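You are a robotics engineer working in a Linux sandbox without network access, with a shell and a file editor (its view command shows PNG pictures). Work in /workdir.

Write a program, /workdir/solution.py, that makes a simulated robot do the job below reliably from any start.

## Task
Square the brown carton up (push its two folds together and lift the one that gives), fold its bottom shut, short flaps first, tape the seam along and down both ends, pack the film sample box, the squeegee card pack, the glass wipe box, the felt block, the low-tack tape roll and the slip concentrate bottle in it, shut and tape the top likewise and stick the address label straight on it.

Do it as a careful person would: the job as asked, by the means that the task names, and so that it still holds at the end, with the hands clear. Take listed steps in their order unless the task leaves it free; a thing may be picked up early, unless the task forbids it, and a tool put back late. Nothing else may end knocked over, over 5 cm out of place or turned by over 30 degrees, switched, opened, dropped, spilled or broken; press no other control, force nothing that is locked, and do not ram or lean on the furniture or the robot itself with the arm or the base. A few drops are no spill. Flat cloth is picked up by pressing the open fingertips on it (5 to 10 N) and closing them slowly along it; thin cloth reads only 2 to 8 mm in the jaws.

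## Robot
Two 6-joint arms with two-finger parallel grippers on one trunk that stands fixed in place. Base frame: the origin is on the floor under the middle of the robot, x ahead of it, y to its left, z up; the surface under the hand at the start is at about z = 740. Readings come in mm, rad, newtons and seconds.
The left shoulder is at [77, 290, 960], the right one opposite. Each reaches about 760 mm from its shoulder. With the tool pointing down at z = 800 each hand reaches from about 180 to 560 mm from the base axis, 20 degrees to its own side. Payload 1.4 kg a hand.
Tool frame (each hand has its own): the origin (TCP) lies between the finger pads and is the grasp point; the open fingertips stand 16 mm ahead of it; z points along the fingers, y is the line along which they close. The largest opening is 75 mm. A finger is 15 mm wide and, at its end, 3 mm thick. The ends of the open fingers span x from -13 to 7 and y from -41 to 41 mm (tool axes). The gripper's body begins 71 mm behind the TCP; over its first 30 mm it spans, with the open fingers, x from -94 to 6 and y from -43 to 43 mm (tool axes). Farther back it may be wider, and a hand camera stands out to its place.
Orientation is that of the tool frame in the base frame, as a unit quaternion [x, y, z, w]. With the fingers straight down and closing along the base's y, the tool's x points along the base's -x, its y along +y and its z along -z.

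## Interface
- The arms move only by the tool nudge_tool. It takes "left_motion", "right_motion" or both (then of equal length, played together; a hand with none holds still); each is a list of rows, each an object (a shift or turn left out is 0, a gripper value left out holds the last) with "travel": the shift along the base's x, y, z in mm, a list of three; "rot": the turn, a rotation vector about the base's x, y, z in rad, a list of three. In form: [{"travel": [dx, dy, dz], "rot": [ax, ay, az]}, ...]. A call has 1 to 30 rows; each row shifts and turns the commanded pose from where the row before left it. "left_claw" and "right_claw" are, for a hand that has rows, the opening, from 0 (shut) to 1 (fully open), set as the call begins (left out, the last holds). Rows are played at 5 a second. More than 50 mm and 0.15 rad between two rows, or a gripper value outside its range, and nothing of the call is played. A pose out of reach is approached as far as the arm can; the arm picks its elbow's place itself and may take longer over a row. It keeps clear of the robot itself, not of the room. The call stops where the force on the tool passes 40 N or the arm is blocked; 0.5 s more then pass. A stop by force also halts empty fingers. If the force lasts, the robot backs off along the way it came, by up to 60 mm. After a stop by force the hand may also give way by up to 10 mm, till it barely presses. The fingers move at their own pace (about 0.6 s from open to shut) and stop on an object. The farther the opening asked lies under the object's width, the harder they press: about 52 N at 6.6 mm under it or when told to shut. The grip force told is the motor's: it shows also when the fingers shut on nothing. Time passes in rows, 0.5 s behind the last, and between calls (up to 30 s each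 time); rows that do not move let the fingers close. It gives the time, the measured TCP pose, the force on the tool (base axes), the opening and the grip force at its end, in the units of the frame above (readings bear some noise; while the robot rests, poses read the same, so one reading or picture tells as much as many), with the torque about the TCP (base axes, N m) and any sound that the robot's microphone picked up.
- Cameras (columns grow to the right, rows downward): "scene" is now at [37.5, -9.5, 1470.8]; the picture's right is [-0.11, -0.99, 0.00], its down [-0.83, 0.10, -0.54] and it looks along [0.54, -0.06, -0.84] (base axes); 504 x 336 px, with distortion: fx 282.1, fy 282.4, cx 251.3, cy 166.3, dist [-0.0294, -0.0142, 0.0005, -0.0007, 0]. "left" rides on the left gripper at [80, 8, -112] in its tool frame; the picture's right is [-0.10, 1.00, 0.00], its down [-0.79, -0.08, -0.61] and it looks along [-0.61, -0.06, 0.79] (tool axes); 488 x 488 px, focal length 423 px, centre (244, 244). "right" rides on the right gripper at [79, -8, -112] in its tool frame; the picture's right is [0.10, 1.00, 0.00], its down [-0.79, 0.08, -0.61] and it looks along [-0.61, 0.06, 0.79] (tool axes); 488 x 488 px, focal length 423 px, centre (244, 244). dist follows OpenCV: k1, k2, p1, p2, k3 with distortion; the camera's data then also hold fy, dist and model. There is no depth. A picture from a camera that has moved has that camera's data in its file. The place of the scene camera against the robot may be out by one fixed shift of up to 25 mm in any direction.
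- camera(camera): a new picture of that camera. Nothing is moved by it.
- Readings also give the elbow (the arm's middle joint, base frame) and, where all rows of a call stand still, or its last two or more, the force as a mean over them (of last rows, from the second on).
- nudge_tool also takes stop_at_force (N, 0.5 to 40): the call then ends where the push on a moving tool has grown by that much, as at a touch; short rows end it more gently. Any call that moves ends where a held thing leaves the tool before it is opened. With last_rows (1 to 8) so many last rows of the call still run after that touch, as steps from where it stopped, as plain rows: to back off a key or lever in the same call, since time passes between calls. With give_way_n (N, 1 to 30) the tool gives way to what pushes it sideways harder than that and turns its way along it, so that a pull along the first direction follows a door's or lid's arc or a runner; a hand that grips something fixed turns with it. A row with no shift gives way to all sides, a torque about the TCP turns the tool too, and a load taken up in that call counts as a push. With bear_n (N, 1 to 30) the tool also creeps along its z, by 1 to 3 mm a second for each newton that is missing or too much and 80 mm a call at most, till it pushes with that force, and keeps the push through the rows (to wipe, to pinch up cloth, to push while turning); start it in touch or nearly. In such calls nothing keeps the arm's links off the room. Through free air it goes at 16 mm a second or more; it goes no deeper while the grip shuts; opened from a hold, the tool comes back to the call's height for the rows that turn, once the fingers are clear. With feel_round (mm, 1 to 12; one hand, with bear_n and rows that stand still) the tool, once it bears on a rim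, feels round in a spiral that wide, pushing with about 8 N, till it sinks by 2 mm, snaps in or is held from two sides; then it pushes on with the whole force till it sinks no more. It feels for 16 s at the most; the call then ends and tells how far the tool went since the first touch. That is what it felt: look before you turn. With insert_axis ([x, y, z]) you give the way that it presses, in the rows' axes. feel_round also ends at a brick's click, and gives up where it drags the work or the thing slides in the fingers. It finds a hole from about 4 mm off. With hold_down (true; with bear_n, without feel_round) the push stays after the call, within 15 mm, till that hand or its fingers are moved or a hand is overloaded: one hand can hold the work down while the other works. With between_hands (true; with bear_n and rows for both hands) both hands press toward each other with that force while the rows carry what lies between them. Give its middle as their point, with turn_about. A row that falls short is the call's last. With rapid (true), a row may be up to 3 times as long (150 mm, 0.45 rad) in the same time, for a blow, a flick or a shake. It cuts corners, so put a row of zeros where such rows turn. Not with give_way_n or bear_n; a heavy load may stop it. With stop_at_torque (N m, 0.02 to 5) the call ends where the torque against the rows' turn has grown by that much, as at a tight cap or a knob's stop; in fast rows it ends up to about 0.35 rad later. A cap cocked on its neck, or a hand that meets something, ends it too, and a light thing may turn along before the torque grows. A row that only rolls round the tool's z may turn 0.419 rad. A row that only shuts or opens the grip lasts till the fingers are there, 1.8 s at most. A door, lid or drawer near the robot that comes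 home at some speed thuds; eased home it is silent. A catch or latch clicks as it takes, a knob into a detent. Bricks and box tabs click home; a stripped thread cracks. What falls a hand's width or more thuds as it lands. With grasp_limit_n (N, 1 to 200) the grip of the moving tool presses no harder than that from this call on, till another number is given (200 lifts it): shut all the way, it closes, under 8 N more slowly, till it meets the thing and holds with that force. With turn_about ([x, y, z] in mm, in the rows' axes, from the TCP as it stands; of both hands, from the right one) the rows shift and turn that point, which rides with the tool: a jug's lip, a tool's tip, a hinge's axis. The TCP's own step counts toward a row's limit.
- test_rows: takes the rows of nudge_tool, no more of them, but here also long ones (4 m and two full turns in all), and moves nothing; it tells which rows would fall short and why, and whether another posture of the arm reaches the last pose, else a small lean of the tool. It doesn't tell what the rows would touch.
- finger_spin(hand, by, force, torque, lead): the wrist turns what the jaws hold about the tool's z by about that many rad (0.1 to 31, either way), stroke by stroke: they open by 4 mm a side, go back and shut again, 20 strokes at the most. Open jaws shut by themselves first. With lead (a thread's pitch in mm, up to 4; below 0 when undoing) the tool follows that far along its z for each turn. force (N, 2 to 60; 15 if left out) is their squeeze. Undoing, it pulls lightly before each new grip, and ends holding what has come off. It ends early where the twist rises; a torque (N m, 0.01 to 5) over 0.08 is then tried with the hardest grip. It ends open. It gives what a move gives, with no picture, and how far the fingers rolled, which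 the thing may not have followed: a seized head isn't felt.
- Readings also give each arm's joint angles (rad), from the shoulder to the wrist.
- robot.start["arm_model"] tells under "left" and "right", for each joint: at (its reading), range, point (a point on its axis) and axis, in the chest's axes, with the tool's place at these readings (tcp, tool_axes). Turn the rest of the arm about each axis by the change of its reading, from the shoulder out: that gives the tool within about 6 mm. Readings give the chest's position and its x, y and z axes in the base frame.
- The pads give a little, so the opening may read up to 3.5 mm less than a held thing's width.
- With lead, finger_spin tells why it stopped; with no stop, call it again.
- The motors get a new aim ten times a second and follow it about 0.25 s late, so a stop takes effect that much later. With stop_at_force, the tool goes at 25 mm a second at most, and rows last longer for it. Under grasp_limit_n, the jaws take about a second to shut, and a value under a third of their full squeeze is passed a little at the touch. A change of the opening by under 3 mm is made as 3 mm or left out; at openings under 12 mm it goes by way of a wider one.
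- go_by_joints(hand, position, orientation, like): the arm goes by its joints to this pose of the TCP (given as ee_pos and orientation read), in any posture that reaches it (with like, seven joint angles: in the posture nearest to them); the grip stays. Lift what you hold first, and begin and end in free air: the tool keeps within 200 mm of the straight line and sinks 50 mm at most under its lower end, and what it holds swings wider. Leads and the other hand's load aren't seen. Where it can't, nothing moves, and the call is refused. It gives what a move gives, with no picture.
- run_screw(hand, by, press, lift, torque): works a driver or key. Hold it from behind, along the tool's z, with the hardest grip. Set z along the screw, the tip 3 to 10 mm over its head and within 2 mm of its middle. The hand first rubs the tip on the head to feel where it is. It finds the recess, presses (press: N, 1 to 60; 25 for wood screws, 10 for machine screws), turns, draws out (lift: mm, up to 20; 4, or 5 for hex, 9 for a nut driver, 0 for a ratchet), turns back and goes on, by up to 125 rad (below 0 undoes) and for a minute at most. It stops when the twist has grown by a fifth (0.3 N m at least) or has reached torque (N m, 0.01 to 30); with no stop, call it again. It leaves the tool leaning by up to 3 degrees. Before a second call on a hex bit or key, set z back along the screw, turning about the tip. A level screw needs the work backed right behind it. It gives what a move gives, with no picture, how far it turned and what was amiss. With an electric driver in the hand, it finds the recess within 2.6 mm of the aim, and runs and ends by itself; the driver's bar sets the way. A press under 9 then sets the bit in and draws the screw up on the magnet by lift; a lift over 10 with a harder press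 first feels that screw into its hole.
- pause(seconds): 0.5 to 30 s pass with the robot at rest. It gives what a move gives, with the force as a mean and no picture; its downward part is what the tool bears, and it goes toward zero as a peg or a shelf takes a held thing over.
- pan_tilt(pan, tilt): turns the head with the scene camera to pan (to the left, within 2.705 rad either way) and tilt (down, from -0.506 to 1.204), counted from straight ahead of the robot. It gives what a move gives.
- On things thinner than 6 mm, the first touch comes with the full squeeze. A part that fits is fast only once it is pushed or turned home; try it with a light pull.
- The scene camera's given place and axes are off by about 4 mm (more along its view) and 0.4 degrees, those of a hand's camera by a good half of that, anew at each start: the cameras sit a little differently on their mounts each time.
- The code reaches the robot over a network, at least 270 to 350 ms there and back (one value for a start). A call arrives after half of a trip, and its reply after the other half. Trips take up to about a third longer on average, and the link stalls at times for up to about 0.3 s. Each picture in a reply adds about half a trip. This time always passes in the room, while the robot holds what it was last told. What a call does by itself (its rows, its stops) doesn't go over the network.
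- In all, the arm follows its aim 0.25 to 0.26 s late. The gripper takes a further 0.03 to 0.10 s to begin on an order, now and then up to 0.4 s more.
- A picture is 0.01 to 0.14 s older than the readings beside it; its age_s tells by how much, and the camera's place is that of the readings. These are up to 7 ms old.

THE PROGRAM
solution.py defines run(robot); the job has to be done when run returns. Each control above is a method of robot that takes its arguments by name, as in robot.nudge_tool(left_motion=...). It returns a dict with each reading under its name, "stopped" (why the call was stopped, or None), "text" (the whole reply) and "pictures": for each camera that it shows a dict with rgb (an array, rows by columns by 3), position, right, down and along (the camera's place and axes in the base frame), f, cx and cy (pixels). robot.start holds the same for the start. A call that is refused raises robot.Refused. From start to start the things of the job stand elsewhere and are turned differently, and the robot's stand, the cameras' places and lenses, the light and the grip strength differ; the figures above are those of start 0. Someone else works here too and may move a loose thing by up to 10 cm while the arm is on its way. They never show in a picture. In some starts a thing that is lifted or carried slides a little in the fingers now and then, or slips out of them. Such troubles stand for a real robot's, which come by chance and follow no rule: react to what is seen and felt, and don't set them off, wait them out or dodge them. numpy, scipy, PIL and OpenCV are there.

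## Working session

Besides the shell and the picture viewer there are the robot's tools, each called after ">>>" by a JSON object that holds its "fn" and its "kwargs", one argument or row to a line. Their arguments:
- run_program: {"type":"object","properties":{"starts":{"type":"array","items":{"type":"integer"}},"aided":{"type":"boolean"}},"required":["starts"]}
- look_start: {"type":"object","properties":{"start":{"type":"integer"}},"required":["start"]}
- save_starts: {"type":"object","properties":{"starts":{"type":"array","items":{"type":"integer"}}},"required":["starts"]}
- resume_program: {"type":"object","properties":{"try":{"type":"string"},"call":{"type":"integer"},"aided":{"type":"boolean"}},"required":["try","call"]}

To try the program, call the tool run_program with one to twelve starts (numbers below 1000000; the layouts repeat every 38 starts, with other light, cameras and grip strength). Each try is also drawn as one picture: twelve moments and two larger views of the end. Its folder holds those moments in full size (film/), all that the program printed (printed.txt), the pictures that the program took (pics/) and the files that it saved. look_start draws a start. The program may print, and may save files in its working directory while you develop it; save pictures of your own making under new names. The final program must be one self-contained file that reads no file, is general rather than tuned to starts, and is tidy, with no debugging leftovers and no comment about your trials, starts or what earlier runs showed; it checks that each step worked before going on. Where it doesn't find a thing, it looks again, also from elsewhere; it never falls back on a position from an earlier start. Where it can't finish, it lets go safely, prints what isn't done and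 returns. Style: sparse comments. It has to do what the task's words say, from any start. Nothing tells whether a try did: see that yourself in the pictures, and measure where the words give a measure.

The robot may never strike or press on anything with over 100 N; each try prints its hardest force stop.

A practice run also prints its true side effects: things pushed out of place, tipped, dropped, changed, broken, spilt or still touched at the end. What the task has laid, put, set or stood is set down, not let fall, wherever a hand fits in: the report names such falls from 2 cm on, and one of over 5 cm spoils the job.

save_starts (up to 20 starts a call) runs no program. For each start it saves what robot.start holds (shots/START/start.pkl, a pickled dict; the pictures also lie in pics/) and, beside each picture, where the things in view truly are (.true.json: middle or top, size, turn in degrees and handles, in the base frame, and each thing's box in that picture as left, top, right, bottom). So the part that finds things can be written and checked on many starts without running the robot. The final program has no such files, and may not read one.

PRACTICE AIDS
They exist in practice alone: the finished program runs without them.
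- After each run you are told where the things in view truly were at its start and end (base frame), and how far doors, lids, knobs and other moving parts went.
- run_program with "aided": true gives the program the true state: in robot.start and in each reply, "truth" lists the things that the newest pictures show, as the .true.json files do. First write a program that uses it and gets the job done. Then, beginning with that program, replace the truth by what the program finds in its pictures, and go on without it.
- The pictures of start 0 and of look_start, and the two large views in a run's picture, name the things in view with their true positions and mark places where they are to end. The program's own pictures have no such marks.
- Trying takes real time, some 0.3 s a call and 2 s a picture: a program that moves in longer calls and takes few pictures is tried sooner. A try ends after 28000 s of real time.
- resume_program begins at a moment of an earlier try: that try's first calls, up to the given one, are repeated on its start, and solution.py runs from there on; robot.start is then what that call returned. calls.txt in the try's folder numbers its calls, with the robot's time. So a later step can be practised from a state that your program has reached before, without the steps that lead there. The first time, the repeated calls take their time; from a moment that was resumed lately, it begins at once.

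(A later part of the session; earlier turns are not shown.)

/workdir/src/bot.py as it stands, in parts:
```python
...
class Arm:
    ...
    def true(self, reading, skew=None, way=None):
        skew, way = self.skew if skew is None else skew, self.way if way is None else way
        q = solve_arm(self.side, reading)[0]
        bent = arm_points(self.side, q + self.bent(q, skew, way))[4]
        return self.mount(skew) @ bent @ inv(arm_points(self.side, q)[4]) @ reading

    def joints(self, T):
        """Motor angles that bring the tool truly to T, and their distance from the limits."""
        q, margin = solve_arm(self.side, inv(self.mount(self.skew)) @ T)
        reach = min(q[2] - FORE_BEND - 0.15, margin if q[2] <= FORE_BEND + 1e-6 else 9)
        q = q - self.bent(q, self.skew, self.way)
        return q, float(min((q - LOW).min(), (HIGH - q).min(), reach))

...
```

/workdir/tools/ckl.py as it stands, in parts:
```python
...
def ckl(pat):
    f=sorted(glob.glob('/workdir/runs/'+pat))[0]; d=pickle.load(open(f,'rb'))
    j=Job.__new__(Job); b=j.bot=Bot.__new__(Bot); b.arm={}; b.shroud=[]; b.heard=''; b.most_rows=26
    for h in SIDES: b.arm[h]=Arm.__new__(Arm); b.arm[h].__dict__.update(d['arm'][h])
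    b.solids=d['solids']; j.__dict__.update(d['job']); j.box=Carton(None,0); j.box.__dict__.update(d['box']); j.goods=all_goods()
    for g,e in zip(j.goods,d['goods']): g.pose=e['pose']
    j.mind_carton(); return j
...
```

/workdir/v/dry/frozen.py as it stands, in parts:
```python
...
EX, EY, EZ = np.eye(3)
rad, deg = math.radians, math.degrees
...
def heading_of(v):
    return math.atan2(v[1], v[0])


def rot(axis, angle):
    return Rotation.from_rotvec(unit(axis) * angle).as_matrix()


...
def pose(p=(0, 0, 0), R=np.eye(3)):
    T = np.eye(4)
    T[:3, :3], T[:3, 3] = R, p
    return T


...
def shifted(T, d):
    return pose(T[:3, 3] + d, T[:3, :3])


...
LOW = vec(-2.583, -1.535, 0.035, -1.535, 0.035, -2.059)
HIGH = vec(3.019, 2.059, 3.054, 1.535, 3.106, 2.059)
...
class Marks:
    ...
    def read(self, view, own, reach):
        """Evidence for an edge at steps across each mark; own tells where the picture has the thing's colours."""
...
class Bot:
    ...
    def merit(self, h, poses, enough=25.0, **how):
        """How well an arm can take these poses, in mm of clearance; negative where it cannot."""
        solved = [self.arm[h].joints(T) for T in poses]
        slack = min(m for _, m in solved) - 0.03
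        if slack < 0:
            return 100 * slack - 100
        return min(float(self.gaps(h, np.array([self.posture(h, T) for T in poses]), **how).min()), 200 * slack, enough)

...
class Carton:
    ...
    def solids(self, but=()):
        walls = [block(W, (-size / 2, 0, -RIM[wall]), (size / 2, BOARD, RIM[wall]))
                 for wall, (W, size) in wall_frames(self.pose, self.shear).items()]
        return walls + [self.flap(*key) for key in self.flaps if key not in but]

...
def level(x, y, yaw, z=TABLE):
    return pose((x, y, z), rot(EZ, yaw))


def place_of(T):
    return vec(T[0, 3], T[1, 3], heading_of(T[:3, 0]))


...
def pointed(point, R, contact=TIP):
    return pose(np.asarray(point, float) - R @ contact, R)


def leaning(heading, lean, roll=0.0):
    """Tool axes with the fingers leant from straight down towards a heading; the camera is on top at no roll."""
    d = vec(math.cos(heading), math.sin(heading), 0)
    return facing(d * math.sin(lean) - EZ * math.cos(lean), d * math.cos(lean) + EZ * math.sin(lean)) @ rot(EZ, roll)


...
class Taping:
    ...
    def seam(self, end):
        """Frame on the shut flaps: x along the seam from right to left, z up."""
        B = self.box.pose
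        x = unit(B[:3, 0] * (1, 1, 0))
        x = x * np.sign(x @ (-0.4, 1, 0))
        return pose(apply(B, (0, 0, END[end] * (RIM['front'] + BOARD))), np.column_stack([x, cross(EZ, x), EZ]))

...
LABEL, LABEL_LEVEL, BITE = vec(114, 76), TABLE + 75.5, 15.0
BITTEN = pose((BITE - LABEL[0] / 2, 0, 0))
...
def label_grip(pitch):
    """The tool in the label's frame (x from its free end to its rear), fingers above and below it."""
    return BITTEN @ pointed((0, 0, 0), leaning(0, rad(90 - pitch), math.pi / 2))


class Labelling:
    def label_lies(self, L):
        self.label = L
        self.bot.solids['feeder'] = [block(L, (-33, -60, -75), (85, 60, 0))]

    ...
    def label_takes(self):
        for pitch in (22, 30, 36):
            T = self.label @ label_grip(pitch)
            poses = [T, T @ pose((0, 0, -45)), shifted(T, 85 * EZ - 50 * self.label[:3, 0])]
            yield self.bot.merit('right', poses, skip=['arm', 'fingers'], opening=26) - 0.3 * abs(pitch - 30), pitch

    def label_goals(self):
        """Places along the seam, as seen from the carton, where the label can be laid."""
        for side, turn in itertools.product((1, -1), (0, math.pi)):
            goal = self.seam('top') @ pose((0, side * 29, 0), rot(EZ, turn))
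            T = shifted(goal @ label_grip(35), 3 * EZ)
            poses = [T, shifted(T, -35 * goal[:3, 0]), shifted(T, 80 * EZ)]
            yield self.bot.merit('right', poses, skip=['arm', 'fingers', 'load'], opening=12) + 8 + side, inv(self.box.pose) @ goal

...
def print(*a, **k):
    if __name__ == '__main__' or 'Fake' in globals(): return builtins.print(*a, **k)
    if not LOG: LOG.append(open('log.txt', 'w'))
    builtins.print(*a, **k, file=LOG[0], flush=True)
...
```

```bash
cd /workdir; W=170 tools/lg 105_224 'CK shut and tape the top|CK .*top' 'xxxxx' | head -60; cat src/job.py
```

```text
CK shut top 1301s call +651
 choose fold a short top flap [1.4, 'right', 0, 200, 30]
survey v137 1308s 0.94 0.82 90 at 427,-80,794 y-40 sh89
 press 1312s nobox | l e-3,1,-4 F0,1,-4 r e4,-2,1 F3,-1,5 
 press 1313s nobox | l e-3,1,-4 F0,1,-4 r e3,-1,1 F2,0,5 
 press 1315s nobox | l e-3,1,-4 F0,1,-4 r e-1,3,-7 F1,1,5 
 press 1317s nobox | l e-3,0,-4 F0,1,-4 r e-2,-4,-8 F1,-1,4 
survey v138 1327s 0.94 0.82 103 at 426,-80,794 y-40 sh89 Rt51/?
CK shut top 1327s call +662
 choose set the right top flap [5.2, 'right', -20]
survey v139 1333s 0.93 0.82 95 at 426,-80,794 y-40 sh89 Rt51/?
 level 1337s nobox | l e-3,0,-4 F0,1,-4 r e-8,1,-13 F0,1,4 
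 deep 1339s nobox | l e-3,0,-4 F0,1,-4 r e-8,-1,-8 F0,0,5 
 squeezed 1341s nobox | l e-4,0,-4 F0,1,-4 r e-10,-1,-8 F-1,0,3 
survey v140 1364s 0.93 0.86 97 at 418,-83,794 y-37 sh89 Rt87/?
CK shut top 1364s call +673
 choose fold a short top flap [11.3, 'right', 0, 160, -30]
survey v141 1370s 0.94 0.94 49 at 418,-84,794 y-37 sh89 Rt87/?
 press 1374s nobox | l e-4,0,-5 F0,1,-4 r e-3,2,0 F-2,1,5 
 press 1376s nobox | l e-4,0,-5 F0,1,-4 r e-1,1,-1 F-1,0,5 
 press 1378s nobox | l e-4,0,-5 F0,1,-4 r e1,-1,-8 F0,1,4 
 press 1380s nobox | l e-4,0,-5 F0,1,-4 r e1,-1,-5 F0,0,4 
survey v142 1393s 0.92 0.91 105 at 418,-84,794 y-37 sh89 Lt49/? Rt87/?
CK shut top 1393s call +684
 choose fold the long top flaps [5.6, -15, 0, -90, 20, 20, 55, 180]
survey v143 1401s 0.88 0.94 39 at 418,-83,794 y-36 sh89 Lt49/? Rt87/?
 pinned 1409s nobox | r e-1,1,-4 F0,1,1 
 press 1414s nobox | r e0,-1,-4 F-1,-2,7 
 press 1416s nobox | r e0,-1,-3 F-1,-1,8 
 press 1418s nobox | l e3,9,-7 F6,-3,-4 r e2,1,-7 F1,2,6 
 press 1420s nobox | l e3,8,-7 F6,-2,-4 r e1,-2,-11 F3,3,4 
survey v144 1422s 0.81 0.97 21 at 419,-85,794 y-34 sh89 Bt90/? Lt90/? Rt87/?
 choose fold the long top flaps [-0.6, -85, 160, 90, 85, -20, 45, 180]
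 pinned 1433s nobox | l e-4,5,2 F-2,2,9 r e1,-2,-13 F3,3,4 
survey v145 1436s 0.90 0.96 54 at 416,-87,794 y-36 sh89 Bt90/? Lt90/? Rt87/?
 choose fold the long top flaps [-0.5, -85, 160, 90]
 press 1447s nobox | l e-4,4,2 F-2,2,8 r e1,6,-2 F5,3,7 
 press 1448s nobox | l e-4,4,2 F-2,2,8 r e-1,4,-2 F1,1,8 
 press 1450s nobox | l e-4,4,2 F-2,2,8 r e-8,-5,-22 F1,0,6 
 press 1452s nobox | l e-4,4,2 F-2,2,8 r e-4,2,-5 F-2,0,9 
survey v146 1478s 0.96 0.94 110 at 418,-86,794 y-36 sh89 Ft49/? Bt50/? Lt90/? Rt87/?
CK shut top 1478s call +719
 confirm v147 0.89 0.93 [ 431. -537. 769.]
 gun gripped w21.8 1494s nobox | r e-3,1,-4 F0,0,-1 
 grip v148 [-5.3 -0.4 0.1 0. ]
CK gun top 1496s call +730
survey v149 1505s 0.92 0.99 50 at 418,-86,794 y-35 sh89 Ft49/? Bt50/? Lt90/? Rt87/?
 grip v150 [ 0.9 -0.6 -0. 0.5]
 seam held 1515s nobox | l e-4,6,2 F-2,2,19 r e-1,2,-7 F0,1,-1 
survey v151 1515s 0.92 0.98 47 at 416,-86,794 y-35 sh89 Ft90/? Bt90/? Lt90/? Rt90/?
CK held 1515s call +741
 roll (-125.5, -51.0) [-127. 0. -52.] F [-0. -0. -1.] nobox 
 >> [1522.8] heard: rip
 roll (-125.5, -51.0) [-127. -2. -51.] F [-5. -1. -1.] nobox 
 >> [1524.7] heard: rip
 roll (-125.5, -30) [-126. -1. -31.] F [-5. -1. -1.] nobox 
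 >> [1527.1] heard: rip
 roll (-125.5, -9) [-125. -1. -8.] F [-4. -1. -2.] nobox 
 roll (-125.5, -9) [-124. 1. -12.] F [ 0. 0. -1.] nobox 
 roll (-103, 15) [-102. 1. 12.] F [ 0. 0. -1.] nobox 


# ---------------------------------------------------------------- the job

class Job(Looking, Planning, Squaring, Folding, Taping, Turning, Packing, Labelling):
    def __init__(self, robot):
        self.bot = Bot(robot)
        self.scene_error = np.zeros(6)
        self.goods, self.gun_grip = all_goods(), WORK_GRIP
        self.box = self.gun = self.gun_home = self.label = self.bounds = self.rolled = None
        self.taped, self.done, self.doubts = set(), [], []
        self.tried, self.attempt = collections.Counter(), 0

    def retire(self):
        b = self.bot
        away = {h: self.aside(h) for h in SIDES if norm(b.aim(h)[:3, 3] - self.aside(h)[:3, 3]) > 40}
        if away:
            self.together(**away)
            for h in away:
                b.rebase(h)

    def stirred(self, by=7.0):
        """Look whether the carton has been moved."""
        before = self.box.moved(self.box.pose)
        if not self.survey():
            self.take_stock()
            return True
        if abs(twist(inv(before.pose) @ self.box.pose) * (1, 1, 1, 120, 120, 120)).max() > by:
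            return True
        self.box.__dict__.update(before.__dict__)
        self.mind_carton()
        return False

    def begin(self):
        b = self.bot
        b.solids['unknown'] = [block(np.eye(4), (200, -800, 700), (900, 800, 815))]
        b.solids['poster'] = [block(np.eye(4), (600, -450, TABLE), (950, 450, 1010))]
        b.last = b.robot.pan_tilt(pan=0.0, tilt=1.0)
        b.travel(left=self.aside('left'), right=self.aside('right'), claw={'left': 75, 'right': 75})
        view = self.look('scene')
        self.bounds = table_bounds(view)
        b.solids['poster'] = spot_poster(view, self.bounds) or b.solids['poster']
        self.find_flat()
        self.calibrate()
        for name in self.take_stock():
            self.seek(name, vec(450, -400 if name in ('gun', 'label') else 250))
        del b.solids['unknown']

    def upper_end(self):
        return next((end for end in END if END[end] * self.box.pose[2, 2] > 0.7), None)

    def square_up(self):
        squeezes = itertools.chain((23, 27), itertools.repeat(30))
        for _ in range(12):
            shear = deg(self.box.shear)
            if shear > 79:
                return
            if shear > 26:
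                self.set_square(140)
                continue
            if shear < 10 and norm(self.flat_change(self.flat_goal) * (1, 1, 150)) > 20:
                self.flat_goal = self.flat_spot()
            if shear < 10 and norm(self.flat_change(self.flat_goal) * (1, 1, 150)) > 20:
                self.slide_flat(self.flat_goal)
            else:
                self.open_flat(next(squeezes) if shear < 10 else 14)
        raise Trouble('the carton does not stay square')

    def set_up(self, end, spot):
        """Get the carton to stand on a spot with one end up."""
        for _ in range(8):
            if self.upper_end() == end:
                return
            if self.upper_end():
                self.lay_down()
            else:
                self.stand_up(end, spot)
        raise Trouble('could not stand the carton up')

    def bring(self, spot, within=20):
        for _ in range(4):
            change = spot - place_of(self.box.pose)
            change[2] = wrap(change[2], math.pi)
            if norm(change * (1, 1, 200)) < within:
                return
            self.move_box(shifted(turned(self.box.pose, EZ, change[2]), (*change[:2], 0)))

    def shut(self, end):
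        """Fold the short flaps, then the long ones. These jam unless one short flap is set to stay down and the other is pinned."""
        box, bent = self.box, collections.Counter()
        for _ in range(14):
            self.inspect()
            self.ck('shut ' + end) #DEV
            angle = {wall: deg(box.flaps[wall, end]) for wall in RIM}
            braced = self.taped or max(angle[wall] for wall in SHORT) > 35
            self.bring(self.tape_spot, 35 if braced else 90)
            near, far = sorted(SHORT, key=lambda w: -box.crease(w, end)[1, 3])
            first, second = sorted(LONG, key=lambda w: box.crease(w, end)[0, 3])
            if min(angle[first], angle[second]) > 35:
                return
            free, springy = angle[first] < 35, angle[far] < 79 and not (bent[near] and angle[near] >= 79)
            if free and angle[far] < (20 if bent[far] else 35):
                self.fold_short(far, end, 2)
            elif free and springy and bent[far] < 2:
                bent[far] += self.break_crease(far, end)
            elif free and angle[near] < (20 if bent[near] else 35):
                self.fold_short(near, end, 5)
            elif free and springy and bent[near] < 2:
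                bent[near] += self.break_crease(near, end)
            else:
                self.fold_long(end, far if bent[near] and angle[near] > angle[far] else near, first, second)
        raise Trouble('the %s flaps do not stay folded' % end)

    def seal(self, end):
        along, down = self.tape_shown(end) if self.attempt else (0, 0)
        if self.rolled != end or along < 0.9 or down < 25:
            if along <= 0.4:
                self.shut(end)
            self.bring(self.tape_spot, 25)
            self.take_gun()
            self.ck('gun ' + end) #DEV
            self.tape(end)
            self.rolled = end
            self.lay_gun(self.gun, self.gun_grip)
            along, down = self.tape_shown(end)
        if along < 0.9 or down < 25:
            raise Trouble('the tape does not lie along the whole seam and down the end')
        self.taped.add(end)
        self.mind_carton()

    def steps(self):
        yield 'look round', self.begin
        yield 'plan the work', self.choose_spots
        yield 'make room', self.clear_table
        yield 'square the carton up', self.square_up
        yield 'stand it bottom up', lambda: self.set_up('bottom', self.tape_spot)
        yield 'fold and tape the bottom', lambda: self.seal('bottom')
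        yield 'turn it over', lambda: self.set_up('top', self.pack_spot)
        for good in self.goods:
            yield good.name, lambda good=good: self.pack(good)
        yield 'move it to be taped', lambda: self.bring(self.tape_spot)
        yield 'fold and tape the top', lambda: self.seal('top')
        yield 'put the tape gun back', self.return_gun
        yield 'address label', self.put_label
        yield 'clear the hands', self.retire

    def back_off(self, h):
        b, T = self.bot, self.bot.aim(h)
        outward = unit((T[:3, 3] - self.box.pose[:3, 3]) * (1, 1, 0)) if self.box else -EX
        ways = [shifted(T, up * EZ - back * T[:3, 2] + out * outward) for up, back, out in ((45, 25, 0), (60, 0, 0), (15, 50, 0), (25, 0, 45), (0, 0, 0))]
        b.move(**{h: max(ways, key=lambda U: b.merit(h, [U]) + b.merit(h, [blend(T, U, 0.3)]))}, speed=70)

    def hands_off(self):
        """Stop pushing, back off a little and set down whatever is held."""
        b = self.bot
        with contextlib.suppress(Trouble):
            b.move(**{h: b.at(h) if b.merit(h, [b.at(h)]) > -100 else b.aim(h) for h in SIDES}, press={h: np.zeros(3) for h in SIDES}, least=4)
        for h, arm in b.arm.items():
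            arm.contact = TIP
            with contextlib.suppress(Trouble):
                self.back_off(h)
            if arm.taken:
                T, opening = arm.taken
                with contextlib.suppress(Trouble):
                    b.travel(**{h: shifted(T, 40 * EZ)}, speed=160)
                with contextlib.suppress(Trouble):
                    b.move(**{h: [shifted(T, 40 * EZ), T]}, speed=50)
                arm.release()
                b.move(claw={h: opening}, rest=2)
                self.back_off(h)

    def recover(self):
        self.hands_off()
        self.take_stock() if self.done else self.retire()

    def work(self):
        """Do the steps in turn, each in several attempts if need be; gives the names of those not done."""
        for name, step in self.steps():
            if name in self.done: continue #DEV
            for self.attempt in range(6):
                try:
                    if self.attempt:
                        self.recover()
                    step()
                except Exception as why:
                    print('%s: %s' % (name, why))
                    self.troubled(name, why, self.attempt) #DEV
                else:
                    self.done.append(name)
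                    self.tried.clear()
                    self.ck(name) #DEV
                    break
            if name not in self.done:
                    self.hands_off()
                    self.retire()
                break
            if name == self.until: break #DEV
        return [name for name, _ in self.steps() if name not in self.done]
```

View /workdir/runs/105_start224/film.png

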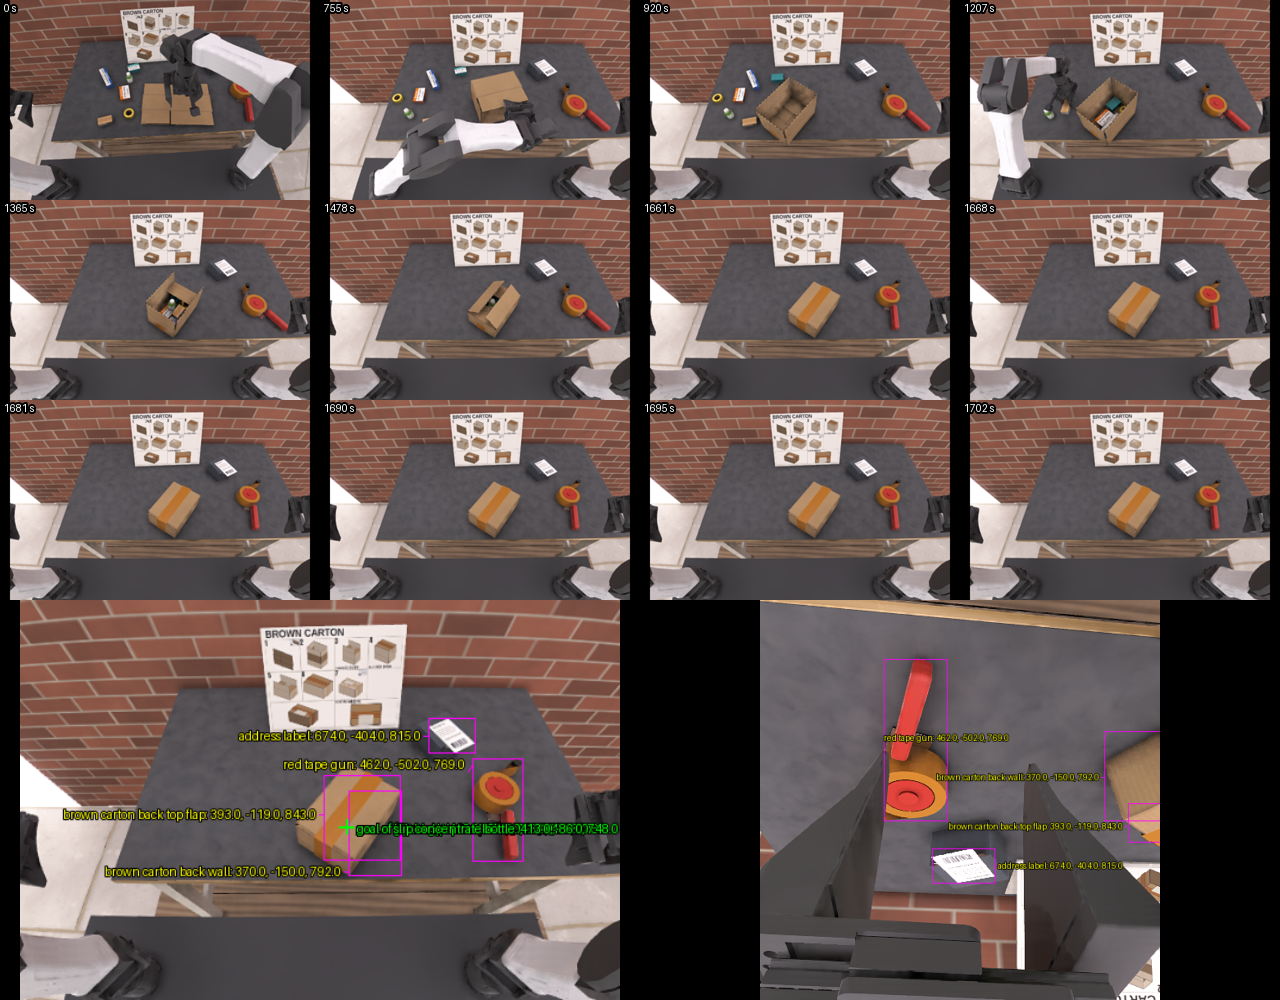

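```bash
cd /workdir; W=170 tools/lg 105_224 'CK fold and tape the top' 'xxxxx' | head -40; ls runs/105_start224 | grep ck_ | tail -4; cat tools/ckl.py; grep -n "def choose" -A16 src/*.py | head -60; grep -n "label" src/plan.py src/tape.py src/sight.py
```

```text
CK fold and tape the top 1629s call +792
 choose reach the tape gun [25.0]
 confirm v153 0.85 0.96 [ 427. -536. 769.]
 gun gripped w21.8 1642s nobox | 
 confirm v154 0.92 0.98 [ 481. -500. 769.]
CK put the tape gun back 1656s call +810
survey v155 1660s 0.96 0.99 89 at 418,-87,794 y-35 sh89
 best -106.82172808665824
address label: found no way to label the carton
CK trouble 1660s call +813
survey v158 1665s 0.96 0.99 89 at 417,-87,794 y-35 sh89
 poster [772.28, -65.28, 0.05, 0.51, 422.93, 304.47]
survey v159 1665s 0.96 0.99 89 at 417,-87,794 y-35 sh89
 best -106.3636799810684
address label: found no way to label the carton
CK trouble 1665s call +820
survey v162 1672s 0.96 0.99 89 at 417,-87,794 y-35 sh89
 poster [772.28, -65.27, 0.05, 0.51, 422.97, 304.47]
survey v163 1672s 0.96 0.99 88 at 417,-87,794 y-35 sh89
 best -106.44027163773295
address label: found no way to label the carton
CK trouble 1672s call +827
survey v166 1680s 0.96 0.99 89 at 417,-87,794 y-35 sh89
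 poster [772.26, -65.23, 0.05, 0.51, 422.87, 304.48]
survey v167 1680s 0.96 0.99 90 at 417,-87,794 y-35 sh89
 best -106.4456258474934
address label: found no way to label the carton
CK trouble 1680s call +834
survey v170 1687s 0.96 0.99 88 at 417,-87,794 y-35 sh89
 poster [772.29, -65.25, 0.05, 0.51, 422.97, 304.48]
survey v171 1687s 0.96 0.99 90 at 417,-87,794 y-35 sh89
 best -106.28163025730181
address label: found no way to label the carton
CK trouble 1687s call +841
survey v174 1694s 0.96 0.99 89 at 417,-87,794 y-35 sh89
 poster [772.25, -65.29, 0.05, 0.51, 422.95, 304.51]
survey v175 1694s 0.96 0.99 88 at 417,-87,794 y-35 sh89
 best -106.37367824936257
address label: found no way to label the carton
CK trouble 1694s call +848
ck_774.0_0.468_207.5_turn-it-over.pkl
ck_928.1_0.564_207.4_trouble.pkl
ck_96.4_-0.831_206.8_look-round.pkl
ck_96.4_-0.831_206.8_plan-the-work.pkl
"""ckl(file): a Job restored from a checkpoint, without robot"""
exec(open('/workdir/tools/lib.py').read())
import glob
def ckl(pat):
    f=sorted(glob.glob('/workdir/runs/'+pat))[0]; d=pickle.load(open(f,'rb'))
    j=Job.__new__(Job); b=j.bot=Bot.__new__(Bot); b.arm={}; b.shroud=[]; b.heard=''; b.most_rows=26
    for h in SIDES: b.arm[h]=Arm.__new__(Arm); b.arm[h].__dict__.update(d['arm'][h])
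    b.solids=d['solids']; j.__dict__.update(d['job']); j.box=Carton(None,0); j.box.__dict__.update(d['box']); j.goods=all_goods()
    for g,e in zip(j.goods,d['goods']): g.pose=e['pose']
    j.mind_carton(); return j
print=builtins.print
src/fold.py:35:    def choose(self, options, what, least=0.0):
src/fold.py-36-        """The best of (score, ...) options; one that was tried before yields to others that are nearly as good."""
src/fold.py-37-        def name(option):
src/fold.py-38-            return (what, *[a for a in option[1:] if isinstance(a, (int, str))])
src/fold.py-39-        options = list(options)
src/fold.py-40-        best = max((o for o in options if o[0] >= least - 5 * min(self.attempt, 3)), key=lambda o: o[0] - 4 * self.tried[name(o)], default=None)
src/fold.py-41-        if best is None:
src/fold.py-42-            print('   best', max([o[0] for o in options], default=None)) #DEV
src/fold.py-43-            raise Trouble('found no way to ' + what)
src/fold.py-44-        self.tried[name(best)] += 1
src/fold.py-45-        print('   choose', what, [round(float(a), 1) if isinstance(a, float) else a for a in best if isinstance(a, (int, float, str))]) #DEV
src/fold.py-46-        return best[1:]
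src/fold.py-47-
src/fold.py-48-    def aside(self, h):
src/fold.py-49-        return pose((210, SIGN[h] * 470, 1010), facing((0.25, 0, -1), -EX))
src/fold.py-50-
src/fold.py-51-    def alone(self, h, T, **how):
--
src/plan.py:42:    def choose_spots(self):
src/plan.py-43-        """Choose where the carton is to stand for folding and taping, and where for packing."""
src/plan.py-44-        b, loose = self.bot, ['gun'] + [good.name for good in self.goods]
src/plan.py-45-
src/plan.py-46-        def toll(spot):
src/plan.py-47-            return 0.07 * norm((spot - (425, -85, rad(138))) * (1, 1, 250))
src/plan.py-48-
src/plan.py-49-        def roughly(spot):
src/plan.py-50-            with self.supposing(standing(*spot, 'top'), loose, gun=True):
src/plan.py-51-                room = b.merit('right', self.tape_path(self.seam('top')), skip=['arm', 'carton'], opening=22)
src/plan.py-52-                return min(room, self.standing_room(self.box, 40), 18) - toll(spot), spot
src/plan.py-53-
src/plan.py-54-        def thoroughly(bound, spot):
src/plan.py-55-            with self.supposing(standing(*spot, 'top'), loose, gun=True):
src/plan.py-56-                S = self.seam('top')
src/plan.py-57-                room = min(max(way[0] for way in self.side_hold(S)) + 8, b.merit('left', [self.seam_hold(S, 80)], skip=['arm', 'carton']))
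src/plan.py-58-            with self.supposing(standing(*spot, 'top'), loose):
src/tape.py:56:    def off_label(self, G):
src/tape.py:57:        """How far a gun at G lies from under the label's free end."""
src/tape.py:58:        return distances(beads(gun_solids(G), 20)[:, :3], [block(self.label, (-57, -38, -75), (-33, 38, 0))]).min() - 10
src/tape.py:96:        drawn = [shifted(self.gun, -k * self.label[:3, 0]) for k in range(0, 36, 5)]
src/tape.py:97:        self.gun = next((G for G in drawn if self.off_label(G) > 3), drawn[-1])
src/tape.py:123:                room = min(room, self.off_work(gun_solids(G)), self.gun_merit(G, grip), self.gun_merit(G, WORK_GRIP), self.off_label(G))
src/sight.py:286:        names = ['label'] * (not len(b.arm['right'].holds)) + ['gun'] * (not b.arm['right'].taken)
src/sight.py:293:        if 'label' in names:
src/sight.py:294:            found['label'] = spot_label(view, view.worktop * over_table(view, self.bounds, LABEL_LEVEL), LABEL_LEVEL)
src/sight.py:295:            if found['label'] is not None:
src/sight.py:296:                self.label_lies(found['label'])
```

```bash
cd /workdir; grep -n "def merit" -A45 src/bot.py; python3 - <<'E'
import json,glob
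for i in range(38):
    fs=glob.glob(f'/workdir/shots/{i}/pics/*.true.json')+glob.glob(f'/workdir/shots/{i}/*.true.json')
    out={}
    for f in fs:
        d=json.load(open(f))
        items=d if isinstance(d,list) else d.get('things',d)
        for t in items:
            if isinstance(t,dict) and ('label' in t.get('name','') or 'gun' in t.get('name','')): out[t['name']]=(t.get('middle'),t.get('turn',t.get('turned')))
    print(i,out)
E
```

```text
277:    def merit(self, h, poses, enough=25.0, **how):
278-        """How well an arm can take these poses, in mm of clearance; negative where it cannot."""
279-        solved = [self.arm[h].joints(T) for T in poses]
280-        slack = min(m for _, m in solved) - 0.03
281-        if slack < 0:
282-            return 100 * slack - 100
283-        return min(float(self.gaps(h, np.array([self.posture(h, T) for T in poses]), **how).min()), 200 * slack, enough)
284-
285-    def reachable(self, h, T):
286-        """The pose drawn towards the arm's foot as far as is needed to reach it."""
287-        poses = [shifted(T, k * unit(foot(h) - T[:3, 3]) * (1, 1, 0)) for k in range(0, 140, 10)]
288-        return next((U for U in poses if self.arm[h].joints(U)[1] > 0.03), T)
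289-
290-    def travel(self, left=None, right=None, claw=None, speed=240.0):
291-        """Go to poses through free air, round whatever is known to stand in the way."""
292-        goals = {h: T for h, T in zip(SIDES, (left, right)) if T is not None}
293-        claw = claw or {}
294-        for h in goals:
295-            if self.arm[h].joints(self.aim(h))[1] < -0.01:
296-                self.arm[h].aim = self.at(h)
297-        ends = {h: (self.posture(h), self.posture(h, T)) for h, T in goals.items()}
298-
299-        def test(h, other, clear):
300-            opening = max(self.arm[h].opening, claw.get(h, 0))
301-
302-            def room(Q):
303-                centres, radii = self.arm[h].balls(Q, opening)
304-                return np.array([self.gaps(h, Q, other=other, opening=opening), (distances(centres, self.shroud) - radii).min(1) + 15])
305-            (a, b), need = ends[h], room(np.array(ends[h])).T[..., None] - 1
306-            limit = min(0.12, *[(np.minimum(q - LOW, HIGH - q)).min() - 1e-3 for q in ends[h]])
307-
308-            def free(Q):
309-                least = np.minimum(*[k + 0.2 * np.linalg.norm((Q - q) * REACH, axis=1) for k, q in zip(need, (a, b))])
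310-                inside = (np.minimum(Q - LOW, HIGH - Q).min(1) > limit) & (Q[:, 2] > min(0.5, a[2], b[2]) - 1e-3)
311-                return inside & (room(Q) > np.minimum(clear, least)).all(0)
312-            return free
313-        for clear, order in itertools.product((28, 10, 0), itertools.permutations(goals)):
314-            ways, other = {}, None
315-            for h in order:
316-                blocked = self.gaps(h, ends[h][1], skip=[*self.solids, 'table'], other=other)[0] < -3
317-                ways[h] = None if blocked else find_way(*ends[h], test(h, other, clear))
318-                other = ends[h][1]
319-            if all(ways.values()):
320-                break
321-        else:
322-            raise Trouble('no free way for the %s arm' % ' and '.join(goals))
0 {'address label': (None, None)}
1 {}
2 {}
3 {'address label': (None, None)}
4 {'address label': (None, None)}
5 {'address label': (None, None)}
6 {'address label': (None, None)}
7 {'address label': (None, None)}
8 {'address label': (None, None)}
9 {}
10 {'address label': (None, None)}
11 {'address label': (None, None)}
12 {}
13 {}
14 {'address label': (None, None)}
15 {}
16 {}
17 {'address label': (None, None)}
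18 {'address label': (None, None)}
19 {}
20 {'address label': (None, None)}
21 {'address label': (None, None)}
22 {'address label': (None, None)}
23 {'address label': (None, None)}
24 {}
25 {'red tape gun': (None, None)}
26 {}
27 {}
28 {}
29 {}
30 {}
31 {}
32 {'red tape gun': (None, None)}
33 {}
34 {}
35 {'address label': (None, None)}
36 {}
37 {}
```

```bash
cd /workdir; export OMP_NUM_THREADS=1; ls runs/105_start224 | grep ck_1[56]; cat > /tmp/l.py <<'E'
exec(open('/workdir/tools/ckl.py').read())
j=ckl('105_start224/ck_1660*'); b=j.bot
print(place_of(j.label)*(1,1,57.3))
for pitch in (14,22,30,36,45):
    T = j.label @ label_grip(pitch)
    poses = [T, T @ pose((0, 0, -45)), shifted(T, 85 * EZ - 50 * j.label[:3, 0])]
    print(pitch,[ (np.round(b.arm['right'].joints(P)[0],2), round(b.arm['right'].joints(P)[1],2)) for P in poses])
print(LOW,HIGH)
print(list((round(a),) for a,_ in j.label_goals()))
E
python3 /tmp/l.py; grep -n "def joints" -B3 -A40 src/bot.py; grep -n "def spot_label" -A32 src/*.py
```

```text
ck_1514.9_0.890_632.5_held.pkl
ck_1574.7_0.497_276.2_side.pkl
ck_1589.8_0.497_222.4_down.pkl
ck_1629.1_-0.834_210.9_fold-and-tape-the-top.pkl
ck_1656.1_-0.836_389.0_put-the-tape-gun-back.pkl
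ck_1659.5_-0.836_208.9_trouble.pkl
ck_1665.1_-0.840_210.7_trouble.pkl
ck_1672.5_-0.841_211.1_trouble.pkl
ck_1679.9_-0.845_211.8_trouble.pkl
ck_1687.1_-0.846_212.4_trouble.pkl
ck_1694.4_-0.848_213.0_trouble.pkl
100-        bent = arm_points(self.side, q + self.bent(q, skew, way))[4]
101-        return self.mount(skew) @ bent @ inv(arm_points(self.side, q)[4]) @ reading
102-
103:    def joints(self, T):
104-        """Motor angles that bring the tool truly to T, and their distance from the limits."""
105-        q, margin = solve_arm(self.side, inv(self.mount(self.skew)) @ T)
106-        reach = min(q[2] - FORE_BEND - 0.15, margin if q[2] <= FORE_BEND + 1e-6 else 9)
107-        q = q - self.bent(q, self.skew, self.way)
108-        return q, float(min((q - LOW).min(), (HIGH - q).min(), reach))
109-
110-    def reached(self, q):
111-        return self.true(arm_points(self.side, q)[4])
112-
113-    def order(self, T, press):
114-        """The pose to command next, with friction and load allowed for."""
115-        step = self.joints(T)[0] - self.joints(self.aim)[0]
116-        self.way = np.clip(self.way + step / rad(0.15), -1, 1)
117-        self.trim = self.trim * np.exp(-abs(step) / 0.12)
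118-        self.aim, self.press = T, press
119-        q = self.joints(T)[0]
120-        lead = np.clip(self.carried(q) / STIFFNESS, -0.43, 0.43)
121-        if press.any():
122-            lead *= min(1, 112 / (1 + norm(arm_points(self.side, q - lead)[4][:3, 3] - arm_points(self.side, q)[4][:3, 3])))
123-        q = q + LAG * self.way + self.trim - lead
124-        self.sent = arm_points(self.side, np.clip(q, LOW + 0.012, HIGH - 0.012))[4]
125-        return self.sent
126-
127-
128-class Bot:
129-    """Both arms, moved in true base coordinates."""
130-
131-    def __init__(self, robot):
132-        self.robot = robot
133-        self.last = robot.start
134-        self.arm = {h: Arm(h, self.reading(h)) for h in SIDES}
135-        self.solids, self.shroud = {}, []
136-        self.heard, self.most_rows = '', 26
137-
138-    def reading(self, h):
139-        return pose(self.last[h + '_ee_pos'], Rotation.from_quat(self.last[h + '_orientation']).as_matrix())
140-
141-    def at(self, h):
142-        return self.arm[h].true(self.reading(h))
143-
src/find.py:143:def spot_label(view, free, z):
src/find.py-144-    """The label's frame with x away from the robot, or None."""
src/find.py-145-    own = paper(view) * free
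src/find.py-146-    for blob in blobs(own, 250):
src/find.py-147-        guess, size = oblong(view.on_level(blob, z))
src/find.py-148-        if abs(size - LABEL).max() < 22:
src/find.py-149-            guess[2] = wrap(guess[2], math.pi)
src/find.py-150-            return level(*fit(view, own, lambda x: label_shape(level(*x, z)), guess, (10, 10, 0.1), (2, 1.2))[0], z)
src/find.py-151-    return None
src/find.py-152-
src/find.py-153-
src/find.py-154-def zoom(view, point):
src/find.py-155-    """Pixels to the millimetre at a point."""
src/find.py-156-    return view.focal[0] / norm(view.pose[:3, 3] - point)
src/find.py-157-
src/find.py-158-
src/find.py-159-def good_colours(view, good, point):
src/find.py-160-    hue = view.coloured(*good.hue)
src/find.py-161-    own = np.maximum(hue, view.white() if good.printed else ndimage.binary_fill_holes(hue > 0.5))
src/find.py-162-    return cv2.morphologyEx(own.astype(np.float32), cv2.MORPH_CLOSE, np.ones((int(3 + 4 * zoom(view, point)),) * 2))
src/find.py-163-
src/find.py-164-
src/find.py-165-def spot_good(view, good, free):
src/find.py-166-    """The pose on the table in which a good fits the picture, or None; the good takes on the way of lying that fits best."""
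src/find.py-167-    def shape(x):
src/find.py-168-        return good.shape(level(*x))
src/find.py-169-    found, before = [], good.rest
src/find.py-170-    for blob, rest in itertools.product(blobs(view.coloured(*good.hue) * free, 12)[:3], good.rests):
src/find.py-171-        good.lie(rest)
src/find.py-172-        middle = view.on_level(blob, TABLE + good.size[2] / 2).mean(0)
src/find.py-173-        own, blur = good_colours(view, good, middle), max(1.2, 1.5 * zoom(view, middle))
src/find.py-174-        turns = np.radians([0] if good.is_round else range(0, 180 if rest == good.rests[0] else 360, 12))
src/find.py-175-        for start in search(view, own, shape, [(*middle[:2], a) for a in turns], 30)[:2]:Traceback (most recent call last):
  File "/tmp/l.py", line 2, in <module>
    j=ckl('105_start224/ck_1660*'); b=j.bot
  File "<string>", line 5, in ckl
IndexError: list index out of range
```

```bash
cd /workdir; cat > /tmp/l2.py <<'E'
exec(open('/workdir/tools/ckl.py').read())
import re
seen={}
for d in sorted(glob.glob('/workdir/runs/10[145]_start*')):
    s=int(d.split('start')[1])
    try:
        j=ckl(os.path.basename(d)+'/ck_*look-round*')
    except Exception as e: print(d,e); continue
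    print(s, s%38, np.round(place_of(j.label)*(1,1,57.3)), [round(a) for a,_ in j.label_takes()])
E
sed -i '1a import os' /tmp/l2.py; OMP_NUM_THREADS=1 python3 /tmp/l2.py
```

```text
152 0 [ 630. -434.    0.] [23, 25, 23]
155 3 [ 789. -304.  -10.] [9, 23, 23]
159 7 [ 522. -440.   -0.] [5, 25, 23]
167 15 [ 625. -287.    0.] [23, 25, 23]
168 16 [ 728. -388.   -1.] [23, 25, 23]
169 17 [ 736. -219.  -18.] [23, 25, 23]
170 18 [ 566. -242.   -3.] [23, 25, 23]
171 19 [ 695. -259.   13.] [5, 20, 23]
172 20 [ 584. -389.   -0.] [23, 25, 23]
173 21 [ 582. -383.    0.] [23, 25, 23]
174 22 [ 685. -437.    0.] [23, 25, 23]
185 33 [ 665. -293.    2.] [0, 13, 18]
191 1 [ 680. -285.   -0.] [23, 25, 23]
192 2 [ 633. -339.   -0.] [23, 25, 23]
194 4 [ 630. -383.    0.] [23, 25, 23]
195 5 [ 533. -390.   -0.] [-105, 25, 23]
196 6 [ 535. -372.   -3.] [-103, 13, 18]
198 8 [ 642. -378.    4.] [23, 25, 23]
199 9 [ 674. -315.   -1.] [0, 13, 19]
200 10 [ 543. -327.   -9.] [18, 25, 23]
201 11 [ 603. -422.    2.] [0, 13, 19]
202 12 [ 576. -319.    1.] [23, 25, 23]
203 13 [ 640. -293.  -14.] [23, 25, 23]
204 14 [ 587. -398.  -14.] [23, 25, 23]
213 23 [ 583. -237.   -0.] [23, 25, 23]
214 24 [ 693. -275.  -36.] [23, 25, 23]
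215 25 [ 719. -260.  -14.] [22, 25, 23]
216 26 [ 627. -229.    8.] [1, 16, 23]
217 27 [ 643. -425.   -2.] [0, 13, 18]
218 28 [ 591. -266.  -15.] [23, 25, 23]
219 29 [ 733. -393.   -3.] [23, 25, 23]
220 30 [ 684. -386.   -0.] [23, 25, 23]
221 31 [ 612. -304.   -6.] [23, 25, 23]
222 32 [ 657. -284.    6.] [23, 25, 23]
224 34 [ 680. -403.   28.] [-107, -115, -122]
225 35 [ 561. -338.    0.] [21, 25, 23]
```

```bash
cd /workdir; export OMP_NUM_THREADS=1; sed -i 's/ck_1660\*/ck_1659*/' /tmp/l.py; python3 /tmp/l.py; grep -n "^def leaning" -A10 src/*.py; grep -n "^def pointed" -A6 src/*.py;  grep -n "^def solve_arm" -A40 src/*.py; grep -n "^def facing" -A8 src/*.py
```

```text
[ 679.7 -402.7   28.4]
14 [(array([-0.4,  1. ,  1.8, -0.9,  0.7, -1.9]), 0.19), (array([-0.5,  0.9,  2. , -0.9,  0.6, -1.9]), 0.14), (array([-0.5,  0.7,  2. , -0.7,  0.6, -1.9]), 0.13)]
22 [(array([-0.4,  0.9,  1.8, -0.6,  0.8, -2. ]), 0.06), (array([-0.5,  0.8,  1.9, -0.5,  0.7, -2.1]), -0.0), (array([-0.5,  0.6,  1.9, -0.3,  0.7, -2.1]), -0.01)]
30 [(array([-0.4,  0.9,  1.7, -0.3,  0.8, -2.1]), -0.04), (array([-0.4,  0.7,  1.9, -0.2,  0.8, -2.2]), -0.1), (array([-0.5,  0.6,  1.8, -0. ,  0.8, -2.2]), -0.12)]
36 [(array([-0.3,  0.8,  1.7, -0.1,  0.9, -2.1]), -0.09), (array([-0.4,  0.7,  1.8, -0. ,  0.9, -2.2]), -0.15), (array([-0.4,  0.6,  1.8,  0.2,  0.9, -2.2]), -0.17)]
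45 [(array([-0.3,  0.8,  1.5,  0.2,  1. , -2.2]), -0.15), (array([-0.4,  0.7,  1.6,  0.3,  1. , -2.3]), -0.2), (array([-0.4,  0.6,  1.6,  0.4,  1. , -2.3]), -0.23)]
[-2.6 -1.5  0.  -1.5  0.  -2.1] [3.  2.1 3.1 1.5 3.1 2.1]
[(-184,), (19,), (-181,), (17,)]
src/fold.py:12:def leaning(heading, lean, roll=0.0):
src/fold.py-13-    """Tool axes with the fingers leant from straight down towards a heading; the camera is on top at no roll."""
src/fold.py-14-    d = vec(math.cos(heading), math.sin(heading), 0)
src/fold.py-15-    return facing(d * math.sin(lean) - EZ * math.cos(lean), d * math.cos(lean) + EZ * math.sin(lean)) @ rot(EZ, roll)
src/fold.py-16-
src/fold.py-17-
src/fold.py-18-def sole_path(C, heading, roll, angles):
src/fold.py-19-    """Poses that bear down on a flap's free edge with a flank of the shut fingers; heading 0 is tips inward."""
src/fold.py-20-    toes = math.copysign(1, math.cos(heading))
src/fold.py-21-    R = leaning(heading - math.pi / 2, rad(55), roll)
src/fold.py-22-    ridges = RIDGES @ R.T
src/fold.py:8:def pointed(point, R, contact=TIP):
src/fold.py-9-    return pose(np.asarray(point, float) - R @ contact, R)
src/fold.py-10-
src/fold.py-11-
src/fold.py-12-def leaning(heading, lean, roll=0.0):
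src/fold.py-13-    """Tool axes with the fingers leant from straight down towards a heading; the camera is on top at no roll."""
src/fold.py-14-    d = vec(math.cos(heading), math.sin(heading), 0)
src/geom.py:123:def solve_arm(side, T):
src/geom.py-124-    """Joint angles for a tool pose and their least distance from a limit (negative: out of reach)."""
src/geom.py-125-    s = SIGN[side]
src/geom.py-126-    R = T[:3, :3]
src/geom.py-127-    w = T[:3, 3] - R @ TOOL - vec(60, s * 300, 960)
src/geom.py-128-    q0 = math.atan2(-s * w[1], w[0])
src/geom.py-129-    r = vec(math.cos(q0), -s * math.sin(q0), 0)
src/geom.py-130-    t = vec(-r[1], r[0], 0)
src/geom.py-131-    z = R[:, 2]
src/geom.py-132-    a = math.atan2(-(z @ r), -z[2]) + math.pi
src/geom.py-133-    a = a - 2 * math.pi if a > 1.6 * math.pi else a
src/geom.py-134-    q4 = math.pi / 2 + s * math.asin(np.clip(z @ t, -1, 1))
src/geom.py-135-    u, v = w @ r - 20 - WRIST * math.sin(a), w[2] - WRIST * math.cos(a)
src/geom.py-136-    c = (u * u + v * v - UPPER ** 2 - FORE ** 2) / (2 * UPPER * FORE)
src/geom.py-137-    bend = math.acos(np.clip(c, -1, 1))
src/geom.py-138-    q1 = math.atan2(u, v) - math.atan2(FORE * math.sin(bend), UPPER + FORE * math.cos(bend))
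src/geom.py-139-    q2 = bend + FORE_BEND
src/geom.py-140-    x0 = r * math.cos(a) - EZ * math.sin(a)
src/geom.py-141-    q5 = -s * math.atan2(-(R[:, 1] @ x0), R[:, 0] @ x0)
src/geom.py-142-    q = vec(q0, q1, q2, a - q1 - q2, q4, q5)
src/geom.py-143-    margin = min((q - LOW).min(), (HIGH - q).min(), bend - 0.15 if c < 1 else 0.85 - c)
src/geom.py-144-    return q, float(margin)
src/geom.py:82:def facing(z, x):
src/geom.py-83-    """Tool axes with the fingers along z and the camera side towards x."""
src/geom.py-84-    z = unit(z)
src/geom.py-85-    x = unit(np.asarray(x, float) - z * np.dot(x, z))
src/geom.py-86-    return np.column_stack([x, cross(z, x), z])
src/geom.py-87-
src/geom.py-88-
src/geom.py-89-# ---------------------------------------------------------------- arm kinematics
src/geom.py-90-
```

```bash
cd /workdir; export OMP_NUM_THREADS=1; cat > /tmp/l.py <<'E'
exec(open('/workdir/tools/ckl.py').read())
j=ckl('105_start224/ck_1659*'); b=j.bot
def m(pitch,veer=0):
    T = j.label @ BITTEN @ pointed((0, 0, 0), leaning(rad(veer), rad(90 - pitch), math.pi / 2))
    poses = [T, T @ pose((0, 0, -45)), shifted(T, 85 * EZ - 50 * j.label[:3, 0])]
    return round(b.merit('right', poses, skip=['arm', 'fingers'], opening=26))
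P=(10,14,18,22,30,36)
for v in (0,-10,-15,-20): print(v,[m(p,v) for p in P])
print(list(b.solids))
for k in ('gun','poster'): b.solids.pop(k)
for x,y in ((530,-400),(530,-250),(680,-420),(680,-250),(780,-400),(780,-250)):
  for a in (-45,-30,20,30,45):
    j.label_lies(level(x,y,rad(a),LABEL_LEVEL))
    print(x,y,a,[m(p) for p in P],[m(p,-np.sign(a)*15) for p in P])
E
python3 /tmp/l.py
```

```text
0 [-14, -8, -2, -104, -115, -120]
-10 [-8, 0, 5, 10, 10, 1]
-15 [-6, 3, 10, 15, 25, 19]
-20 [1, 8, 16, 21, 25, 25]
['poster', 'carton', 'feeder', 'gun']
530 -400 -45 [-15, -15, -14, -14, -4, 9] [-110, 18, 20, 20, 22, 24]
530 -400 -30 [-114, 9, 25, 25, 25, 25] [-143, -125, -105, 25, 25, 25]
530 -400 20 [-112, 15, 4, -104, -113, -118] [-145, -126, -105, 25, 25, 25]
530 -400 30 [-108, -121, -130, -137, -145, -148] [-123, -102, 19, 8, -104, -109]
530 -400 45 [-206, -211, -210, -209, -203, -200] [-110, -123, -133, -140, -148, -151]
530 -250 -45 [-36, -33, -28, -24, -23, -25] [-36, -33, -28, -24, -23, -25]
530 -250 -30 [-36, -33, -28, -24, -23, -25] [-103, -33, -28, -26, -23, -25]
530 -250 20 [-157, -139, -117, 11, 16, 17] [-154, -136, -115, -2, -2, -3]
530 -250 30 [-140, -120, 4, 25, 15, 8] [-158, -139, -118, 8, 14, 15]
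530 -250 45 [3, -110, -120, -127, -136, -140] [-135, -114, 14, 21, 5, -101]
680 -420 -45 [-7, 11, 25, 25, 25, 25] [-4, 6, 19, 25, 25, 25]
680 -420 -30 [1, 10, 22, 25, 25, 25] [25, 25, 25, 25, 25, 25]
680 -420 20 [25, 25, 25, 19, 2, -104] [25, 25, 25, 25, 25, 25]
680 -420 30 [25, 8, -105, -112, -123, -128] [25, 25, 25, 25, 15, 6]
680 -420 45 [-136, -149, -158, -164, -170, -172] [25, 4, -107, -114, -125, -131]
680 -250 -45 [-16, -11, -3, 0, 12, 24] [-36, -25, -14, -8, 5, 17]
680 -250 -30 [-36, -25, -14, -10, 3, 15] [-36, -25, -23, -21, -6, 7]
680 -250 20 [10, 10, 10, 11, 18, 25] [-14, -10, -4, -3, 8, 19]
680 -250 30 [25, 25, 25, 25, 24, 15] [9, 9, 10, 11, 19, 25]
680 -250 45 [25, 11, -103, -111, -122, -127] [25, 25, 25, 25, 18, 8]
780 -400 -45 [-122, -122, -125, -128, -139, -149] [19, 25, 25, 25, 25, 10]
780 -400 -30 [17, 25, 25, 25, 25, 25] [25, 25, 25, 25, 25, 25]
780 -400 20 [25, 25, 25, 25, 19, 10] [25, 25, 25, 25, 25, 25]
780 -400 30 [25, 25, 14, 1, -110, -116] [25, 25, 25, 25, 25, 23]
780 -400 45 [-107, -121, -131, -139, -150, -155] [25, 25, 10, -101, -112, -118]
780 -250 -45 [-155, -157, -161, -166, -177, -187] [-15, -103, -119, -123, -133, -143]
780 -250 -30 [-16, 0, 13, 11, -125, -135] [-19, -7, 8, 24, 25, 25]
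780 -250 20 [25, 25, 25, 25, 25, 25] [4, 15, 25, 25, 25, 25]
780 -250 30 [25, 25, 25, 25, 25, 18] [25, 25, 25, 25, 25, 25]
780 -250 45 [25, 19, 2, -106, -117, -123] [25, 25, 25, 25, 21, 12]
```

```bash
cd /workdir; export OMP_NUM_THREADS=1; cat > /tmp/l.py <<'E'
exec(open('/workdir/tools/ckl.py').read())
j=ckl('105_start224/ck_1659*'); b=j.bot
def lg(pitch,veer): return BITTEN @ pointed((0, 0, 0), leaning(0, rad(90 - pitch), math.pi / 2) @ rot(EY, rad(veer)))
def m(pitch,veer=0):
    T = j.label @ lg(pitch,veer)
    poses = [T, T @ pose((0, 0, -45)), shifted(T, 85 * EZ - 50 * j.label[:3, 0])]
    return round(b.merit('right', poses, skip=['arm', 'fingers'], opening=26))
P=(14,18,22,30,36)
for v in (-30,-20,-15,-10,0,10,15,20,30): print(v,[m(p,v) for p in P], round(deg(heading_of(lg(30,v)[:3,2]))))
for v in (-30,-20,-15,-10,0,10,15,20,30):
    o=[]
    for side, turn in itertools.product((1, -1), (0, math.pi)):
        goal = j.seam('top') @ pose((0, side * 29, 0), rot(EZ, turn))
        T = shifted(goal @ lg(35,v), 3 * EZ)
        poses = [T, shifted(T, -35 * goal[:3, 0]), shifted(T, 80 * EZ)]
        o.append(round(b.merit('right', poses, skip=['arm', 'fingers', 'load'], opening=12)))
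    print(v,o)
E
python3 /tmp/l.py; grep -n "hanging\|label_grip" src/*.py | grep -v "^src/label.py"; grep -n "^TIP" src/*.py; sed -n 1,80p src/dev.py | grep -n "rolled\|__dict__\|job" 
```

```text
-30 [-201, -209, -208, -198, -192] 34
-20 [-147, -154, -158, -162, -162] 23
-15 [-123, -133, -139, -147, -149] 17
-10 [-108, -117, -124, -134, -138] 12
0 [-8, -2, -104, -115, -120] 0
10 [-1, 4, 8, -102, -108] -12
15 [0, 8, 12, 5, -103] -17
20 [5, 12, 17, 12, 1] -23
30 [21, 25, 25, 23, 12] -34
-30 [-210, 7, -239, 7]
-20 [-205, 9, -216, 9]
-15 [-202, 10, -205, 10]
-10 [-199, 10, -195, 10]
0 [-193, 10, -188, 10]
10 [-157, 2, -179, -129]
15 [-143, -117, -162, -156]
20 [-131, -135, -138, -165]
30 [-115, -182, -132, -180]
src/bot.py:13:TIP = vec(0, 0, 16)
17:        T = things(L); arm.__dict__.setdefault('rel', None)
71:    a = Arm.__new__(Arm); a.opening, a.holds = 0.0, np.zeros((0, 4)); a.__dict__.update(d); return a
74:    pickle.dump(({h: a.__dict__ for h, a in b.arm.items()}, b.memo), open('/workdir/ck/%s_%.1f_%.1f.pkl' % (b.start, L['time_s'], L['left_ee_pos'][0]), 'wb'))
```

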